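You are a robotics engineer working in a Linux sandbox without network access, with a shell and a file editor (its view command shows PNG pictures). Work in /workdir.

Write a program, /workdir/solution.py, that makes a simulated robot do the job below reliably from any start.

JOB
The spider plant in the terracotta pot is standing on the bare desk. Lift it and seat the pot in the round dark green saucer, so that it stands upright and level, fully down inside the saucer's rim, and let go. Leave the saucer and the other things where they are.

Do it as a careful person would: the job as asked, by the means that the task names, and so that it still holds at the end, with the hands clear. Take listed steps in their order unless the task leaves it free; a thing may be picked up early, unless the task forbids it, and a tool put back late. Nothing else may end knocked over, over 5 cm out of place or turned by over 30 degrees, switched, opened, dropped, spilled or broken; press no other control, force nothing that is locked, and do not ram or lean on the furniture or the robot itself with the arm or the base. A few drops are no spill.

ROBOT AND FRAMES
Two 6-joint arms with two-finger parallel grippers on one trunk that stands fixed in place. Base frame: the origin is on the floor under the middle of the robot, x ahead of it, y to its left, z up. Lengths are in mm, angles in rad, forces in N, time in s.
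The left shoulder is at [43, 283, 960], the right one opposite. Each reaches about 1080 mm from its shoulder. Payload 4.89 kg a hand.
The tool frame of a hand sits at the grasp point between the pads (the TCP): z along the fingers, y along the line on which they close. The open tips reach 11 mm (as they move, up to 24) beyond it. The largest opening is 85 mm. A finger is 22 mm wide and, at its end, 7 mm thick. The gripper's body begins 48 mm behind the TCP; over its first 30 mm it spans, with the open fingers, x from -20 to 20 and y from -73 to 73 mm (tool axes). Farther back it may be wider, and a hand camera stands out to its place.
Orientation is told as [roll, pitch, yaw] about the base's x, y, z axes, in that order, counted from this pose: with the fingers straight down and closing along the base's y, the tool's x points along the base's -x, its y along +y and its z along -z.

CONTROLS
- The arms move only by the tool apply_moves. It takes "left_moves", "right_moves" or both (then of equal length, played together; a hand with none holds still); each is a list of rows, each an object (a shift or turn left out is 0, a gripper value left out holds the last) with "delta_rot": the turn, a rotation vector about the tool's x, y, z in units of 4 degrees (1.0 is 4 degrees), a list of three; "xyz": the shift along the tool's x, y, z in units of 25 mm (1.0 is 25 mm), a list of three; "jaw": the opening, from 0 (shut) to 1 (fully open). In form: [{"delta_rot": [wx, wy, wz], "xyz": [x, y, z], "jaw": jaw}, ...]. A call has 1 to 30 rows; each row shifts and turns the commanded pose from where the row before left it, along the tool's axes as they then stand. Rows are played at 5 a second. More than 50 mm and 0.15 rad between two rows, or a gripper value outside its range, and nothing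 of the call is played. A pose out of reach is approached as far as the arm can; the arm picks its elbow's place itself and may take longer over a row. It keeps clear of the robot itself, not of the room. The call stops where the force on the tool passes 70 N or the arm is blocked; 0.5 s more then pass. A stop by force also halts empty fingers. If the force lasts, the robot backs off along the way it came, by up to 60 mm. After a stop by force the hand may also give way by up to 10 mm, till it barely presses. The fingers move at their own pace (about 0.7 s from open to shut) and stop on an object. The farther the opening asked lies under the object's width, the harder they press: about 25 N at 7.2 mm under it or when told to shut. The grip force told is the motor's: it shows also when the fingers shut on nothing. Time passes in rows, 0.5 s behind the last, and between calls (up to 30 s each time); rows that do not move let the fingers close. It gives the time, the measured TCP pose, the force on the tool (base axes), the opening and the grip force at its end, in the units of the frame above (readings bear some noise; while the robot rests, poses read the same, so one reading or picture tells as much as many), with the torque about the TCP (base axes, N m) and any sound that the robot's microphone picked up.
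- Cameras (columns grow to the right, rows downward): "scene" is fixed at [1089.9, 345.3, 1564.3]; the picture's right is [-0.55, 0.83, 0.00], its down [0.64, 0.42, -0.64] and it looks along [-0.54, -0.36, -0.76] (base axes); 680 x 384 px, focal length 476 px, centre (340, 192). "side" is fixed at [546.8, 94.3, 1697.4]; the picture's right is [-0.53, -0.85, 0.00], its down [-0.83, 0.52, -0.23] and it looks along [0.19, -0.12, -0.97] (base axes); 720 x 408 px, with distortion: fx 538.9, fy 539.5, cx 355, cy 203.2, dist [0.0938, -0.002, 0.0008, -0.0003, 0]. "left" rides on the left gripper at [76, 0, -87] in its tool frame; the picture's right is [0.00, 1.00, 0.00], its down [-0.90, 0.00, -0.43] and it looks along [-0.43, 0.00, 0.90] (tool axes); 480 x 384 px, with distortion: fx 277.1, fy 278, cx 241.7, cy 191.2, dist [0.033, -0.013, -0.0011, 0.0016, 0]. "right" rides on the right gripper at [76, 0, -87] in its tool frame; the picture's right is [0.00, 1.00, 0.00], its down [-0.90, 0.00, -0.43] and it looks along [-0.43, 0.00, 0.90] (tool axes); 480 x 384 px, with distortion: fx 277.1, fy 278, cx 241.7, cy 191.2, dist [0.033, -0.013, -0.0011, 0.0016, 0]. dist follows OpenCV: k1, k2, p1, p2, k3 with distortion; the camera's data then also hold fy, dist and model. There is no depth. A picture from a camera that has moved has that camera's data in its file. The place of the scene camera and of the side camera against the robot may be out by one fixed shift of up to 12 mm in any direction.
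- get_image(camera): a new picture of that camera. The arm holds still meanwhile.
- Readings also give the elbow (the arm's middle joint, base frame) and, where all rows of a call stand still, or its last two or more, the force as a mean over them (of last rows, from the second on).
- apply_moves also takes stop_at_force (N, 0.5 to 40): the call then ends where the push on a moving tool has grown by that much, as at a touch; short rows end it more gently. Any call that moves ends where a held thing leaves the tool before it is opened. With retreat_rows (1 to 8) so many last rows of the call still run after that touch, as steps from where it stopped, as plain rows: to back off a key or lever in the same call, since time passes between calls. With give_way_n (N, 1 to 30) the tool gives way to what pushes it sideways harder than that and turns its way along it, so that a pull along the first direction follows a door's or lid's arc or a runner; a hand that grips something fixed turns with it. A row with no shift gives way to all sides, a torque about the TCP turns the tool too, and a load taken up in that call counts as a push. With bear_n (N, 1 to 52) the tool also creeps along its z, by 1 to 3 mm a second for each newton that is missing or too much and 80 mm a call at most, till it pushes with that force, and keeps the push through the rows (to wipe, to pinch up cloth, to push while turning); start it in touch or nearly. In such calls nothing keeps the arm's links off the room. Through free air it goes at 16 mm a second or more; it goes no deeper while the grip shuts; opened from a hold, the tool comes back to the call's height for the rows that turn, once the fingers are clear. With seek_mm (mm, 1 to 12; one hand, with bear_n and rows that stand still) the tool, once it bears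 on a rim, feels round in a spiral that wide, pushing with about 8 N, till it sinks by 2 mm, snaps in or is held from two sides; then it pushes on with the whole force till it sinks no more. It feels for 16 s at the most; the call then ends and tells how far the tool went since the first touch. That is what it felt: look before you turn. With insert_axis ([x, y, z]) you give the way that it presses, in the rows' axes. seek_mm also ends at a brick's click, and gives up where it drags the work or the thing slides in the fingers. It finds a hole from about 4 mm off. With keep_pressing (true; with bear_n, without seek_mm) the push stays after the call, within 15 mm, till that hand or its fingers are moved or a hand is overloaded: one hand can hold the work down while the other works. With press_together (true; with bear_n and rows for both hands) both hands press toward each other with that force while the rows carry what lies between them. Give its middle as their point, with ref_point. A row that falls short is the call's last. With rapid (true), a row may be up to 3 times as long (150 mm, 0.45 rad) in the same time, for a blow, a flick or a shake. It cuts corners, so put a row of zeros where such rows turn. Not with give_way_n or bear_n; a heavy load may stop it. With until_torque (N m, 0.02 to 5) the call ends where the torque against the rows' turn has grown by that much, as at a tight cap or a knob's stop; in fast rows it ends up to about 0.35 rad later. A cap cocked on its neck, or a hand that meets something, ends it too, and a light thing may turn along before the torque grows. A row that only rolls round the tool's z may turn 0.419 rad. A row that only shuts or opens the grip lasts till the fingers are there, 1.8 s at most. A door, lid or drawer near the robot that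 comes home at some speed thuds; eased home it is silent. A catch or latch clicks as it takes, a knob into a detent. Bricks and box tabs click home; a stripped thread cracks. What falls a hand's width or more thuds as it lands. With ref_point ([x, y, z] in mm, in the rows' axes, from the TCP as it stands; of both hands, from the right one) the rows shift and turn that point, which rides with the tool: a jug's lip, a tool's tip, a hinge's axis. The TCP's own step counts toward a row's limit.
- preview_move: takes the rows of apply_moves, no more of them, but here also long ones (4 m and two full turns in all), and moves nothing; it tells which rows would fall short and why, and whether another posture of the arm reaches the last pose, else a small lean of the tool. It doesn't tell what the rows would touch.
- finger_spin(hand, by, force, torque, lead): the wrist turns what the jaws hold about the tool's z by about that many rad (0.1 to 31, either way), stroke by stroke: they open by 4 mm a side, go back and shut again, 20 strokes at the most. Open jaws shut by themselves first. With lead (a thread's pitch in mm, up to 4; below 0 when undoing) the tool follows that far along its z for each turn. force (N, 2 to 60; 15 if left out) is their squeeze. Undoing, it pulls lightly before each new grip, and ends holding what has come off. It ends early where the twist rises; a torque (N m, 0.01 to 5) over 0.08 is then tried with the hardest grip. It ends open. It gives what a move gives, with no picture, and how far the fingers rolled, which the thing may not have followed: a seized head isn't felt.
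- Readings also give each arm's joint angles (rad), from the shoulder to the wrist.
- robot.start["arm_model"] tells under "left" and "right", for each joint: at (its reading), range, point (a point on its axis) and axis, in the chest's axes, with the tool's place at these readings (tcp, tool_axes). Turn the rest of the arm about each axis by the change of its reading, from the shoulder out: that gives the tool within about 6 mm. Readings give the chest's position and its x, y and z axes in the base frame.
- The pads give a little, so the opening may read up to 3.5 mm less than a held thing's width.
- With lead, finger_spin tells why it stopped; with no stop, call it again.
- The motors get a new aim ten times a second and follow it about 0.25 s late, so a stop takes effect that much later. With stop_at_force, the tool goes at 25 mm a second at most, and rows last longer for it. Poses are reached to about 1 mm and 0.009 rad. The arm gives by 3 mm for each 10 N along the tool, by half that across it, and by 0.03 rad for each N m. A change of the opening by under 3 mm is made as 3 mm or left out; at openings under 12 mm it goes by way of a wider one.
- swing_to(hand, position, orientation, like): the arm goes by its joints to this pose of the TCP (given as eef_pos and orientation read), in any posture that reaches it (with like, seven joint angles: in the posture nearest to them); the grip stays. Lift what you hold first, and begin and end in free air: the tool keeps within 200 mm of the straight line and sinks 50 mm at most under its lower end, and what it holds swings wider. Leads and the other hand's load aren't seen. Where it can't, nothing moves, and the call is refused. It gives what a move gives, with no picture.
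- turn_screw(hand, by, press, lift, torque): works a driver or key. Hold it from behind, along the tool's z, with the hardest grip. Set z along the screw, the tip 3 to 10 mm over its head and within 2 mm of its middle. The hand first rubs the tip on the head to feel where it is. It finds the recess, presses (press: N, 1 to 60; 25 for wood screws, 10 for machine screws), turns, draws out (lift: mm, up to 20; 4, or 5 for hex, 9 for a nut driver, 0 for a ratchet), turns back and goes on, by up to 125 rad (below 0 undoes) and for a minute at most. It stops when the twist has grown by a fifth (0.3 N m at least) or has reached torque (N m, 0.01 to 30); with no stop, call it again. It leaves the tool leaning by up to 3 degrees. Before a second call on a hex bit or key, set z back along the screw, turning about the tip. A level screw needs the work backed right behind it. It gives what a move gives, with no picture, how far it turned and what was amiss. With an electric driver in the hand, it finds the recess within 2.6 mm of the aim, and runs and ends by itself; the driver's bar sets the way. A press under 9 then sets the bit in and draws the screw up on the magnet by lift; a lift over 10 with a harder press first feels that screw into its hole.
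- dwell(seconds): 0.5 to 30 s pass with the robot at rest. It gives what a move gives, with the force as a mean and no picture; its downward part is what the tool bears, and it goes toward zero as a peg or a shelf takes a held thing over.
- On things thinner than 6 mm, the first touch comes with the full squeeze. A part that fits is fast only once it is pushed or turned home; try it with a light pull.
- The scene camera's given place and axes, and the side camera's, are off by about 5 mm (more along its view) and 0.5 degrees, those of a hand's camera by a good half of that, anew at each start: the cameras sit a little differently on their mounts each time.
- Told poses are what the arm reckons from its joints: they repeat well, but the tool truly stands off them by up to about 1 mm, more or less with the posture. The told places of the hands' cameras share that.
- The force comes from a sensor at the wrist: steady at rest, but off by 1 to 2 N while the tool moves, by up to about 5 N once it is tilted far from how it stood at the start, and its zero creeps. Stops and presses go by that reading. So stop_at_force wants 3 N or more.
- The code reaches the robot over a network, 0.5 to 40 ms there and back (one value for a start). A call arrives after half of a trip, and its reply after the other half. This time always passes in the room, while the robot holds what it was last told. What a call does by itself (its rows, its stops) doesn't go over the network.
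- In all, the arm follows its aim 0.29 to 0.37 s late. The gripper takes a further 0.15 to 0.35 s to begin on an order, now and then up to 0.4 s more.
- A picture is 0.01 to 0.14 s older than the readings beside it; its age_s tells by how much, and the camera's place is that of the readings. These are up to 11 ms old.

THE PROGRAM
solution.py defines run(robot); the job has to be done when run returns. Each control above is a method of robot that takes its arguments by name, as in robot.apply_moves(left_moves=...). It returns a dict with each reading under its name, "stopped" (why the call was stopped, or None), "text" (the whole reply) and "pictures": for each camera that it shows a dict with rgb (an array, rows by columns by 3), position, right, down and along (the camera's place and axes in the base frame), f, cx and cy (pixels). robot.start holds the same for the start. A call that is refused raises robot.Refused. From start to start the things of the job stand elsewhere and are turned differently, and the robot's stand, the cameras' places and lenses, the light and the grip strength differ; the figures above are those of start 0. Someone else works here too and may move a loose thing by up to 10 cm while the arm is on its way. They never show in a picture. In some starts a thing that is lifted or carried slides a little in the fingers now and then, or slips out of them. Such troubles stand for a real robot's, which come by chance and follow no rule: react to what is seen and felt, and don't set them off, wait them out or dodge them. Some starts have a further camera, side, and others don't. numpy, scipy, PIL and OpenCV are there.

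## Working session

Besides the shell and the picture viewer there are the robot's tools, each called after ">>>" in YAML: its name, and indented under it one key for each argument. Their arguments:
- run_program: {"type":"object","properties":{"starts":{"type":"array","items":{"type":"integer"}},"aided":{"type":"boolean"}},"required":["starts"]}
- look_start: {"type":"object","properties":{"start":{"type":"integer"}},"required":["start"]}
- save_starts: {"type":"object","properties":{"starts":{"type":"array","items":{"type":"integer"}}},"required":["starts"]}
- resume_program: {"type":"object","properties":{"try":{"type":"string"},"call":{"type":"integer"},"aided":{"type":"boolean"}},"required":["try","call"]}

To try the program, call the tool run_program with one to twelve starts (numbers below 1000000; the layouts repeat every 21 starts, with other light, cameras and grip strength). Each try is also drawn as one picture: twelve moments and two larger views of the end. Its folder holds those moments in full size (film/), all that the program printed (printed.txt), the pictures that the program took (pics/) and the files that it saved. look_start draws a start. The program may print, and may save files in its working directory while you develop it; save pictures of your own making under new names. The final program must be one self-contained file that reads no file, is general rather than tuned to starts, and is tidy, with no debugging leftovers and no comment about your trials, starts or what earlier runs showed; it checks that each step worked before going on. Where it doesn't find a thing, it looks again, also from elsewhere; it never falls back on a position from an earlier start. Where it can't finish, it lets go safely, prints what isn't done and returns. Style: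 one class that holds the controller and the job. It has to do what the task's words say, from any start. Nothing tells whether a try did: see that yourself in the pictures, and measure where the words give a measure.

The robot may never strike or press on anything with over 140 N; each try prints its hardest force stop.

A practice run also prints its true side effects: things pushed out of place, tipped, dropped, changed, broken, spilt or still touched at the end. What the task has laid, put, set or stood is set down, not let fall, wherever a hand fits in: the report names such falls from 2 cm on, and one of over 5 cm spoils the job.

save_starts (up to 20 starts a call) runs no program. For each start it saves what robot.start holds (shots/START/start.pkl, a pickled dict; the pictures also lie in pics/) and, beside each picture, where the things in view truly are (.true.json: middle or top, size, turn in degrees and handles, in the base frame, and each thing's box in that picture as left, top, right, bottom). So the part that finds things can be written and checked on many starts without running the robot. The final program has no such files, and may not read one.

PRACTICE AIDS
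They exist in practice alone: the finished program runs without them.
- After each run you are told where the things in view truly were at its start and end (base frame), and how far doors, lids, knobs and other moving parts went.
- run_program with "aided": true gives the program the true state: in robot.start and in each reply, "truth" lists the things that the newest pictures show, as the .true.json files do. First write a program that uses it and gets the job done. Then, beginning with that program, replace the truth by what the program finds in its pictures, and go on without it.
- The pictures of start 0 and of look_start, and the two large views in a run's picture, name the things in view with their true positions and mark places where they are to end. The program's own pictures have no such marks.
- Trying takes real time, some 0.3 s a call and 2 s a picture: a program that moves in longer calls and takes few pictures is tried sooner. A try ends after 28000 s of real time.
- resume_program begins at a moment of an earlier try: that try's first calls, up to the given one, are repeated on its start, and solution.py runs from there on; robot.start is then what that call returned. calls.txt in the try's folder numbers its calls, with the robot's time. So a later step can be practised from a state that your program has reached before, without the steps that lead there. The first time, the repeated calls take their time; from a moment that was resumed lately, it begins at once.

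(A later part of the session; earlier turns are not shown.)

>>> run_program:
  starts: [36,28,25,33]
  aided: true

```text
start 36: the program ran to its end; ended at 220 s after 208 calls; force stops 0; side effects: none; picture: runs/019_start36/film.png
truly, at the start (base frame, mm): spider plant middle [843.0, 238.0, 846.0], turned -53.0 degrees; saucer top [848.0, -444.0, 754.0], turned -95.0 degrees; spider plant leaf one middle [592.0, 229.0, 942.0], turned to 0.1 degrees (shut -50.0, open 12.0); spider plant leaf nine middle [763.0, 209.0, 985.0], turned to 0.2 degrees (shut -50.0, open 12.0); spider plant leaf eight middle [753.0, 216.0, 971.0], turned to 0.4 degrees (shut -50.0, open 12.0); spider plant leaf two middle [611.0, 215.0, 883.0], turned to 0.3 degrees (shut -50.0, open 12.0); spider plant leaf three middle [665.0, 198.0, 887.0], turned to 0.3 degrees (shut -50.0, open 12.0); long dead leaf middle [714.0, 217.0, 853.0], turned -53.0 degrees; spider plant leaf seven middle [724.0, 264.0, 958.0], turned to 0.2 degrees (shut -50.0, open 12.0); spider plant leaf six middle [647.0, 226.0, 881.0], turned to 0.2 degrees (shut -50.0, open 12.0); spider plant leaf five middle [626.0, 233.0, 878.0], turned to 0.2 degrees (shut -50.0, open 12.0); spider plant leaf four middle [640.0, 229.0, 876.0], turned to 0.3 degrees (shut -50.0, open 12.0); thin dead leaf middle [777.0, 151.0, 871.0], turned -53.0 degrees; withered leaf end middle [711.0, 188.0, 868.0], turned to -0.0 degrees (shut -60.0, open 60.0); spider plant leaf seventeen middle [750.0, 100.0, 882.0], turned to -0.6 degrees (shut -50.0, open 12.0); spider plant leaf sixteen middle [757.0, 116.0, 886.0], turned to 0.3 degrees (shut -50.0, open 12.0)
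truly, at the end (base frame, mm): spider plant middle [846.0, -442.0, 850.0], turned -69.0 degrees; saucer top [848.0, -444.0, 754.0], turned -95.0 degrees; spider plant leaf twelve middle [838.0, -519.0, 991.0], turned to -0.1 degrees (shut -50.0, open 12.0); spider plant leaf ten middle [856.0, -453.0, 1025.0], turned to -0.0 degrees (shut -50.0, open 12.0); spider plant leaf thirteen middle [859.0, -503.0, 973.0], turned to -0.0 degrees (shut -50.0, open 12.0); spider plant leaf eleven middle [881.0, -443.0, 1021.0], turned to -0.1 degrees (shut -50.0, open 12.0); spider plant leaf seven middle [739.0, -384.0, 963.0], turned to -0.0 degrees (shut -50.0, open 12.0); spider plant leaf fourteen middle [871.0, -504.0, 951.0], turned to -0.0 degrees (shut -50.0, open 12.0); spider plant leaf fifteen middle [785.0, -563.0, 934.0], turned to 0.0 degrees (shut -50.0, open 12.0); spider plant leaf nine middle [761.0, -448.0, 989.0], turned to 0.0 degrees (shut -50.0, open 12.0); spider plant leaf eight middle [753.0, -437.0, 976.0], turned to 0.1 degrees (shut -50.0, open 12.0); spider plant leaf twenty-one middle [859.0, -405.0, 943.0], turned to -0.1 degrees (shut -50.0, open 12.0); spider plant leaf nineteen middle [853.0, -433.0, 954.0], turned to -0.0 degrees (shut -50.0, open 12.0); spider plant leaf twenty middle [873.0, -440.0, 942.0], turned to -0.1 degrees (shut -50.0, open 12.0); spider plant leaf eighteen middle [737.0, -559.0, 896.0], turned to -0.0 degrees (shut -50.0, open 12.0); thin dead leaf middle [758.0, -508.0, 875.0], turned -69.0 degrees
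truly, parts that move: spider plant leaf one turns from -50 (shut) to 12 (open) degrees: 0.1 at the start, -0.1 to 0.1 on the way, -0.1 at the end; spider plant leaf nine turns from -50 (shut) to 12 (open) degrees: 0.2 at the start, 0 to 0.2 on the way, 0 at the end; spider plant leaf eight turns from -50 (shut) to 12 (open) degrees: 0.4 at the start, 0.1 to 0.4 on the way, 0.1 at the end; spider plant leaf two turns from -50 (shut) to 12 (open) degrees: 0.3 at the start, 0.3 to 0.3 on the way, 0.3 at the end; spider plant leaf three turns from -50 (shut) to 12 (open) degrees: 0.3 at the start, 0.3 to 0.3 on the way, 0.3 at the end; spider plant leaf seven turns from -50 (shut) to 12 (open) degrees: 0.2 at the start, 0 to 0.2 on the way, -0 at the end; spider plant leaf six turns from -50 (shut) to 12 (open) degrees: 0.2 at the start, -0.1 to 0.2 on the way, -0.1 at the end; spider plant leaf five turns from -50 (shut) to 12 (open) degrees: 0.2 at the start, -0.1 to 0.2 on the way, -0.1 at the end
Attempt 1: the saucer is out of this hold's reach.
The pot sits in the saucer.

start 28: the program ran to its end; ended at 118 s after 124 calls; force stops 0; side effects: none; picture: runs/019_start28/film.png
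truly, at the start (base frame, mm): spider plant middle [737.0, 99.0, 846.0], turned -45.0 degrees; saucer top [757.0, -445.0, 754.0], turned -13.0 degrees; spider plant leaf seven middle [616.0, 109.0, 958.0], turned to 0.3 degrees (shut -50.0, open 12.0); spider plant leaf one middle [490.0, 57.0, 942.0], turned to 0.1 degrees (shut -50.0, open 12.0); spider plant leaf eight middle [650.0, 66.0, 971.0], turned to 0.4 degrees (shut -50.0, open 12.0); spider plant leaf nine middle [662.0, 59.0, 985.0], turned to 0.3 degrees (shut -50.0, open 12.0); long dead leaf middle [612.0, 61.0, 853.0], turned -45.0 degrees; spider plant leaf six middle [544.0, 62.0, 881.0], turned to 0.2 degrees (shut -50.0, open 12.0); spider plant leaf three middle [566.0, 36.0, 887.0], turned to 0.3 degrees (shut -50.0, open 12.0); spider plant leaf four middle [537.0, 64.0, 876.0], turned to 0.3 degrees (shut -50.0, open 12.0); spider plant leaf five middle [523.0, 66.0, 878.0], turned to 0.2 degrees (shut -50.0, open 12.0); spider plant leaf two middle [510.0, 46.0, 883.0], turned to 0.3 degrees (shut -50.0, open 12.0); withered leaf end middle [613.0, 32.0, 868.0], turned to 0.0 degrees (shut -60.0, open 60.0); thin dead leaf middle [683.0, 3.0, 871.0], turned -45.0 degrees; spider plant leaf ten middle [751.0, 93.0, 1021.0], turned to 0.2 degrees (shut -50.0, open 12.0); spider plant leaf nineteen middle [740.0, 110.0, 949.0], turned to 0.2 degrees (shut -50.0, open 12.0)
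truly, at the end (base frame, mm): spider plant middle [760.0, -442.0, 850.0], turned -68.0 degrees; saucer top [757.0, -445.0, 754.0], turned -13.0 degrees; spider plant leaf twelve middle [754.0, -519.0, 991.0], turned to -0.1 degrees (shut -50.0, open 12.0); spider plant leaf thirteen middle [774.0, -503.0, 973.0], turned to -0.0 degrees (shut -50.0, open 12.0); spider plant leaf ten middle [770.0, -453.0, 1025.0], turned to -0.0 degrees (shut -50.0, open 12.0); spider plant leaf fifteen middle [702.0, -565.0, 934.0], turned to 0.0 degrees (shut -50.0, open 12.0); spider plant leaf eleven middle [795.0, -442.0, 1021.0], turned to -0.1 degrees (shut -50.0, open 12.0); spider plant leaf fourteen middle [787.0, -504.0, 951.0], turned to -0.0 degrees (shut -50.0, open 12.0); spider plant leaf seven middle [653.0, -387.0, 963.0], turned to -0.0 degrees (shut -50.0, open 12.0); spider plant leaf nine middle [675.0, -450.0, 989.0], turned to 0.0 degrees (shut -50.0, open 12.0); spider plant leaf twenty-one middle [773.0, -405.0, 943.0], turned to -0.1 degrees (shut -50.0, open 12.0); spider plant leaf eight middle [667.0, -440.0, 976.0], turned to 0.1 degrees (shut -50.0, open 12.0); spider plant leaf nineteen middle [767.0, -433.0, 954.0], turned to -0.0 degrees (shut -50.0, open 12.0); spider plant leaf twenty middle [787.0, -440.0, 942.0], turned to -0.1 degrees (shut -50.0, open 12.0); spider plant leaf eighteen middle [654.0, -562.0, 895.0], turned to 0.0 degrees (shut -50.0, open 12.0); thin dead leaf middle [674.0, -510.0, 875.0], turned -68.0 degrees
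truly, parts that move: spider plant leaf seven turns from -50 (shut) to 12 (open) degrees: 0.3 at the start, 0 to 0.3 on the way, -0 at the end; spider plant leaf one turns from -50 (shut) to 12 (open) degrees: 0.1 at the start, 0.1 to 0.1 on the way, 0.1 at the end; spider plant leaf eight turns from -50 (shut) to 12 (open) degrees: 0.4 at the start, 0.1 to 0.4 on the way, 0.1 at the end; spider plant leaf nine turns from -50 (shut) to 12 (open) degrees: 0.3 at the start, 0 to 0.3 on the way, 0 at the end; spider plant leaf six turns from -50 (shut) to 12 (open) degrees: 0.2 at the start, 0.2 to 0.2 on the way, 0.2 at the end; spider plant leaf three turns from -50 (shut) to 12 (open) degrees: 0.3 at the start, 0.3 to 0.3 on the way, 0.3 at the end; spider plant leaf four turns from -50 (shut) to 12 (open) degrees: 0.3 at the start, 0.3 to 0.3 on the way, 0.3 at the end; spider plant leaf five turns from -50 (shut) to 12 (open) degrees: 0.2 at the start, 0.2 to 0.2 on the way, 0.2 at the end
The pot sits in the saucer.

start 25: the program ran to its end; ended at 119 s after 127 calls; force stops 0; side effects: none; picture: runs/019_start25/film.png
truly, at the start (base frame, mm): spider plant middle [901.0, 249.0, 846.0], turned -90.0 degrees; saucer top [858.0, -306.0, 754.0], turned 61.0 degrees; spider plant leaf one middle [696.0, 394.0, 942.0], turned to 0.1 degrees (shut -50.0, open 12.0); spider plant leaf nine middle [820.0, 275.0, 985.0], turned to 0.2 degrees (shut -50.0, open 12.0); spider plant leaf eight middle [816.0, 287.0, 971.0], turned to 0.4 degrees (shut -50.0, open 12.0); spider plant leaf three middle [735.0, 326.0, 887.0], turned to 0.3 degrees (shut -50.0, open 12.0); spider plant leaf seven middle [823.0, 342.0, 958.0], turned to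 0.3 degrees (shut -50.0, open 12.0); long dead leaf middle [786.0, 310.0, 853.0], turned -90.0 degrees; spider plant leaf two middle [703.0, 372.0, 883.0], turned to 0.3 degrees (shut -50.0, open 12.0); spider plant leaf six middle [738.0, 359.0, 881.0], turned to 0.2 degrees (shut -50.0, open 12.0); thin dead leaf middle [796.0, 219.0, 871.0], turned -90.0 degrees; spider plant leaf four middle [734.0, 366.0, 876.0], turned to 0.3 degrees (shut -50.0, open 12.0); spider plant leaf five middle [726.0, 377.0, 878.0], turned to 0.2 degrees (shut -50.0, open 12.0); spider plant leaf sixteen middle [758.0, 204.0, 886.0], turned to 0.3 degrees (shut -50.0, open 12.0); spider plant leaf seventeen middle [744.0, 196.0, 881.0], turned to 0.3 degrees (shut -50.0, open 12.0); withered leaf end middle [766.0, 289.0, 868.0], turned to -0.0 degrees (shut -60.0, open 60.0)
truly, at the end (base frame, mm): spider plant middle [860.0, -306.0, 850.0], turned -87.0 degrees; saucer top [858.0, -306.0, 754.0], turned 62.0 degrees; spider plant leaf twelve middle [828.0, -376.0, 991.0], turned to -0.1 degrees (shut -50.0, open 12.0); spider plant leaf thirteen middle [853.0, -368.0, 973.0], turned to -0.0 degrees (shut -50.0, open 12.0); spider plant leaf ten middle [866.0, -320.0, 1025.0], turned to -0.0 degrees (shut -50.0, open 12.0); spider plant leaf seven middle [778.0, -217.0, 963.0], turned to -0.0 degrees (shut -50.0, open 12.0); spider plant leaf eleven middle [893.0, -318.0, 1021.0], turned to -0.1 degrees (shut -50.0, open 12.0); spider plant leaf fourteen middle [864.0, -373.0, 951.0], turned to -0.0 degrees (shut -50.0, open 12.0); spider plant leaf fifteen middle [764.0, -402.0, 934.0], turned to 0.0 degrees (shut -50.0, open 12.0); spider plant leaf nine middle [778.0, -285.0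, 989.0], turned to 0.0 degrees (shut -50.0, open 12.0); spider plant leaf eight middle [774.0, -272.0, 976.0], turned to 0.1 degrees (shut -50.0, open 12.0); spider plant leaf twenty-one middle [885.0, -275.0, 943.0], turned to -0.1 degrees (shut -50.0, open 12.0); spider plant leaf nineteen middle [869.0, -299.0, 954.0], turned to -0.0 degrees (shut -50.0, open 12.0); spider plant leaf twenty middle [886.0, -313.0, 942.0], turned to -0.1 degrees (shut -50.0, open 12.0); spider plant leaf eighteen middle [720.0, -383.0, 895.0], turned to -0.0 degrees (shut -50.0, open 12.0); thin dead leaf middle [756.0, -341.0, 875.0], turned -87.0 degrees
truly, parts that move: spider plant leaf one turns from -50 (shut) to 12 (open) degrees: 0.1 at the start, 0.1 to 0.1 on the way, 0.1 at the end; spider plant leaf nine turns from -50 (shut) to 12 (open) degrees: 0.2 at the start, 0 to 0.2 on the way, 0 at the end; spider plant leaf eight turns from -50 (shut) to 12 (open) degrees: 0.4 at the start, 0.1 to 0.4 on the way, 0.1 at the end; spider plant leaf three turns from -50 (shut) to 12 (open) degrees: 0.3 at the start, 0.3 to 0.3 on the way, 0.3 at the end; spider plant leaf seven turns from -50 (shut) to 12 (open) degrees: 0.3 at the start, 0 to 0.3 on the way, -0 at the end; spider plant leaf two turns from -50 (shut) to 12 (open) degrees: 0.3 at the start, 0.3 to 0.3 on the way, 0.3 at the end; spider plant leaf six turns from -50 (shut) to 12 (open) degrees: 0.2 at the start, 0.2 to 0.2 on the way, 0.2 at the end; spider plant leaf four turns from -50 (shut) to 12 (open) degrees: 0.3 at the start, 0.3 to 0.3 on the way, 0.3 at the end
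The pot sits in the saucer.

start 33: the program ran to its end; ended at 116 s after 114 calls; force stops 0; side effects: none; picture: runs/019_start33/film.png
truly, at the start (base frame, mm): spider plant middle [863.0, 202.0, 846.0], turned -92.0 degrees; saucer top [862.0, -275.0, 754.0], turned 68.0 degrees; spider plant leaf nine middle [782.0, 230.0, 985.0], turned to 0.2 degrees (shut -50.0, open 12.0); spider plant leaf eight middle [779.0, 242.0, 971.0], turned to 0.4 degrees (shut -50.0, open 12.0); spider plant leaf one middle [663.0, 354.0, 942.0], turned to 0.1 degrees (shut -50.0, open 12.0); spider plant leaf three middle [700.0, 284.0, 887.0], turned to 0.3 degrees (shut -50.0, open 12.0); long dead leaf middle [750.0, 267.0, 853.0], turned -92.0 degrees; thin dead leaf middle [757.0, 176.0, 871.0], turned -92.0 degrees; spider plant leaf sixteen middle [718.0, 161.0, 886.0], turned to 0.3 degrees (shut -50.0, open 12.0); spider plant leaf seventeen middle [704.0, 154.0, 881.0], turned to 0.3 degrees (shut -50.0, open 12.0); spider plant leaf two middle [669.0, 331.0, 883.0], turned to 0.3 degrees (shut -50.0, open 12.0); spider plant leaf seven middle [788.0, 297.0, 958.0], turned to 0.3 degrees (shut -50.0, open 12.0); spider plant leaf six middle [704.0, 317.0, 881.0], turned to 0.2 degrees (shut -50.0, open 12.0); withered leaf end middle [729.0, 246.0, 868.0], turned to -0.0 degrees (shut -60.0, open 60.0); spider plant leaf eighteen middle [717.0, 136.0, 891.0], turned to 0.3 degrees (shut -50.0, open 12.0); spider plant leaf four middle [701.0, 324.0, 876.0], turned to 0.3 degrees (shut -50.0, open 12.0)
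truly, at the end (base frame, mm): spider plant middle [861.0, -276.0, 850.0], turned -91.0 degrees; saucer top [861.0, -275.0, 754.0], turned 69.0 degrees; spider plant leaf twelve middle [825.0, -344.0, 991.0], turned to -0.1 degrees (shut -50.0, open 12.0); spider plant leaf thirteen middle [850.0, -337.0, 973.0], turned to -0.0 degrees (shut -50.0, open 12.0); spider plant leaf ten middle [866.0, -290.0, 1025.0], turned to -0.0 degrees (shut -50.0, open 12.0); spider plant leaf seven middle [784.0, -182.0, 963.0], turned to -0.0 degrees (shut -50.0, open 12.0); spider plant leaf eleven middle [893.0, -290.0, 1021.0], turned to -0.1 degrees (shut -50.0, open 12.0); spider plant leaf fourteen middle [861.0, -343.0, 951.0], turned to -0.0 degrees (shut -50.0, open 12.0); spider plant leaf nine middle [780.0, -249.0, 989.0], turned to 0.0 degrees (shut -50.0, open 12.0); spider plant leaf fifteen middle [759.0, -365.0, 934.0], turned to 0.0 degrees (shut -50.0, open 12.0); spider plant leaf eight middle [777.0, -237.0, 976.0], turned to 0.1 degrees (shut -50.0, open 12.0); spider plant leaf twenty-one middle [887.0, -247.0, 943.0], turned to -0.1 degrees (shut -50.0, open 12.0); spider plant leaf nineteen middle [871.0, -270.0, 954.0], turned to -0.0 degrees (shut -50.0, open 12.0); spider plant leaf twenty middle [887.0, -284.0, 942.0], turned to -0.1 degrees (shut -50.0, open 12.0); spider plant leaf one middle [658.0, -128.0, 947.0], turned to -0.1 degrees (shut -50.0, open 12.0); spider plant leaf eighteen middle [717.0, -344.0, 895.0], turned to -0.0 degrees (shut -50.0, open 12.0)
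truly, parts that move: spider plant leaf nine turns from -50 (shut) to 12 (open) degrees: 0.2 at the start, 0 to 0.2 on the way, 0 at the end; spider plant leaf eight turns from -50 (shut) to 12 (open) degrees: 0.4 at the start, 0.1 to 0.4 on the way, 0.1 at the end; spider plant leaf one turns from -50 (shut) to 12 (open) degrees: 0.1 at the start, -0.1 to 0.1 on the way, -0.1 at the end; spider plant leaf three turns from -50 (shut) to 12 (open) degrees: 0.3 at the start, 0.3 to 0.3 on the way, 0.3 at the end; spider plant leaf sixteen turns from -50 (shut) to 12 (open) degrees: 0.3 at the start, 0.3 to 0.3 on the way, 0.3 at the end; spider plant leaf seventeen turns from -50 (shut) to 12 (open) degrees: 0.3 at the start, 0.3 to 0.3 on the way, 0.3 at the end; spider plant leaf two turns from -50 (shut) to 12 (open) degrees: 0.3 at the start, 0.3 to 0.3 on the way, 0.3 at the end; spider plant leaf seven turns from -50 (shut) to 12 (open) degrees: 0.3 at the start, 0 to 0.3 on the way, -0 at the end
The pot sits in the saucer.
```

```bash
cd /workdir; cp dev/final.py solution.py; md5sum solution.py runs/018_start92361/solution.py; for d in runs/019_*; do grep "locate pot" $d/log.txt | tail -1; done; grep -n -i "open(\|import os\|pickle\|truth\|trial\|debug\|start [0-9]" solution.py; sed -n 1,110p solution.py
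```

```text
c555da75679fd59df46224b80191afb1  solution.py
c555da75679fd59df46224b80191afb1  runs/018_start92361/solution.py
109 locate pot 2 [ 860.  -307.3  754.5] 1.61 true [860.0, -306.0, 850.0] (754.0, 0, 3.0)
108 locate pot 2 [ 760.6 -442.9  754.5] 1.34 true [760.0, -442.0, 850.0] (754.0, 0, 22.0)
106 locate pot 2 [ 863.  -274.9  754.5] 1.65 true [861.0, -276.0, 850.0] (754.0, 0, -1.0)
210 locate pot 2 [ 849.  -441.8  754.5] 1.05 true [846.0, -442.0, 850.0] (754.0, 0, 21.0)
"""Lift the potted spider plant and seat it in its saucer.

The pot is too wide for one gripper and too heavy to be pinched by its rim, so
both hands press on its wall from opposite sides, under the rim and between the
leaves. Pictures give the pot, the turn of its leaves and the saucer; the wrist
forces and the hands' cameras check the hold on the way and the seat at the end.
Lengths are in mm, forces in N and angles in rad unless a comment says degrees.
"""
import contextlib
import itertools

import cv2
import numpy as np
from scipy import ndimage
from scipy.interpolate import CubicSpline
from scipy.spatial.transform import Rotation

HANDS = ("left", "right")
SIDE = {"left": 1.0, "right": -1.0}
UP = np.array([0.0, 0.0, 1.0])
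FINGERS_DOWN = np.diag([-1.0, 1.0, -1.0])

# The arm, and how far the finger tips reach beyond the TCP at each opening.
ARM_BASE = np.array([60.0, 420.0, 960.0])
UPPER_ARM, FOREARM, ARM_OFFSET = 425.0, 392.0, 134.0
WRIST_LINKS = (127.0, 100.0, 242.0)
ROLL_LIMIT = 2.75
TIP_REACH = {85: 11.0, 0: 24.0}

# The things. Heights count from the underside of each.
DESK_Z = 750.0
POT_FOOT_RADIUS, POT_TAPER, POT_RIM_RADIUS, POT_HEIGHT = 65.0, 0.28, 106.5, 174.0
SAUCER_RADIUS, SAUCER_FLOOR, SAUCER_RIM = 97.5, 4.5, 19.0

# Round colour edges: radius, height, side (outward is 1) on which the thing's
# own colour lies, and the side and slope from which a camera sees the edge.
EDGES = {"pot": ((97.5, 174.0, 1, 1, 0.0), (97.5, 147.0, 1, -1, 0.0),
                 (107.0, 173.0, -1, -1, 0.0), (66.0, 0.0, -1, 1, 0.45)),
         "saucer": ((97.5, 17.0, -1, 1, -50.0),)}

# The midline of each leaf in the pot's own frame.
LEAVES = (
    ((-39, 30, 186), (-128, 83, 223), (-216, 149, 215), (-275, 205, 164), (-312, 250, 90)),
    ((-53, 31, 179), (-141, 77, 187), (-212, 131, 156), (-249, 172, 91), (-264, 201, 0)),
    ((-55, 28, 174), (-124, 63, 177), (-178, 82, 140), (-205, 85, 70), (-206, 74, -14)),
    ((-33, 44, 179), (-114, 98, 180), (-181, 129, 143), (-218, 143, 83), (-215, 140, 0)),
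    ((-29, 35, 187), (-44, 67, 216), (-72, 98, 225), (-101, 115, 209), (-131, 120, 171)),
    ((-33, 23, 186), (-68, 30, 238), (-110, 44, 225), (-128, 47, 168), (-137, 38, 118)),
    ((-33, 22, 188), (-48, 24, 245), (-71, 26, 272), (-100, 26, 245), (-120, 24, 190)),
    ((-25, 22, 190), (-3, 14, 258), (13, -18, 314), (15, -41, 305), (10, -49, 219)),
    ((-21, 23, 185), (5, 18, 236), (38, -11, 280), (64, -48, 302), (86, -90, 305)),
    ((-38, -29, 189), (-32, -46, 226), (-35, -73, 256), (-40, -100, 265), (-44, -123, 250)),
    ((-33, -28, 182), (-23, -41, 208), (-10, -61, 231), (3, -83, 239), (20, -108, 229)),
    ((-35, -30, 178), (-28, -33, 198), (-8, -56, 207), (13, -84, 199), (32, -113, 176)),
    ((-58, -36, 180), (-82, -65, 196), (-104, -95, 192), (-121, -116, 170), (-136, -131, 131)),
    ((-58, -25, 181), (-112, -29, 185), (-154, -40, 156), (-182, -50, 100), (-195, -52, 10)),
    ((-62, -32, 178), (-104, -47, 190), (-147, -73, 154), (-177, -87, 98), (-197, -76, 30)),
    ((-27, 4, 187), (-13, 10, 201), (9, 9, 207), (31, 6, 204), (56, 3, 191)),
    ((-13, 1, 181), (-8, 1, 191), (10, -5, 194), (41, -13, 188), (83, -18, 174)),
    ((-12, 9, 180), (0, 16, 194), (23, 30, 195), (48, 42, 187), (75, 50, 177)),
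    ((-57, -17, 178), (-95, -24, 182), (-125, -32, 160), (-145, -38, 115), (-153, -41, 60)),
    ((-39, 25, 178), (-95, 50, 185), (-145, 75, 155), (-178, 90, 95), (-191, 97, 22)),
)
FIELD_CORNER, FIELD_CELL, FIELD_SHAPE = np.array([-440.0, -260.0, -20.0]), 3.0, (220, 210, 140)

# The ways to set a hand on the pot, in degrees: its downward pitch, its slant
# against the pot's radius, and its opening (mm) with its roll.
PITCHES, SLANTS = (15, 25, 35), range(-45, 46, 15)
HAND_FORMS = ((85, 0), (0, 0), (0, 90), (0, -90))
RUN_UPS = (35.0, 75.0, 130.0)  # lengths of the last stretch, along the fingers

# The job.
HOLD_HEIGHT = 140.0  # of the finger tips on the pot's wall
STAND_OFF = 16.0  # from the wall, where the hands begin to feel for it
SQUEEZE = 42.0  # of each hand on the wall
TRAVEL_Z = 1140.0  # of an empty hand, over the leaves
CARRY_HEIGHT = 46.0  # of the pot's foot over the desk
BESIDE = 200.0  # from the saucer's middle to a pot that stands clear of it
SEATED_WITHIN = 13.0  # between the middles of pot and saucer
SWINGS = np.radians(np.arange(-45, 46, 15))  # turns that the pot may make on the way
WORKSPACE = np.array([800.0, 0.0, DESK_Z]), (280.0, 700.0)  # middle and half sides
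SEEN, CLEARLY_SEEN = 0.27, 0.35  # evidence that counts as having seen a thing
ATTEMPTS = 8


class PlantSeater:
    """Controls both arms and does the job."""

    def __init__(self, robot):
        self.robot = robot
        self.now = robot.start
        self.fixed_cameras = [c for c in robot.start["pictures"] if c not in HANDS]
        self.aim = {hand: self.pose(hand) for hand in HANDS}
        self.leaves = np.concatenate(
            [CubicSpline(np.arange(5), leaf)(np.linspace(0, 4, 60)) for leaf in LEAVES])
        self.leaf_field = self.build_leaf_field()
        self.grips = self.build_grips()
        self.troubles = RuntimeError, robot.Refused
        self.pot = self.saucer = None  # the middles of their undersides
        self.turn = None  # of the plant about its axis
        self.origin = None  # where the pot last stood on bare desk
        self.level = True  # whether the pot is known to stand on its whole foot
        self.hold = None  # the grip chosen for each hand
        self.zero = None  # the force readings of the empty hands at the pot
        self.offsets = None  # from the held pot to each hand
        self.sight_error = None  # of the pot's place and tilt as the hands' cameras show them
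        self.weight = None  # of the pot, while it is lifted

    # ------------------------------------------------------------ geometry
```

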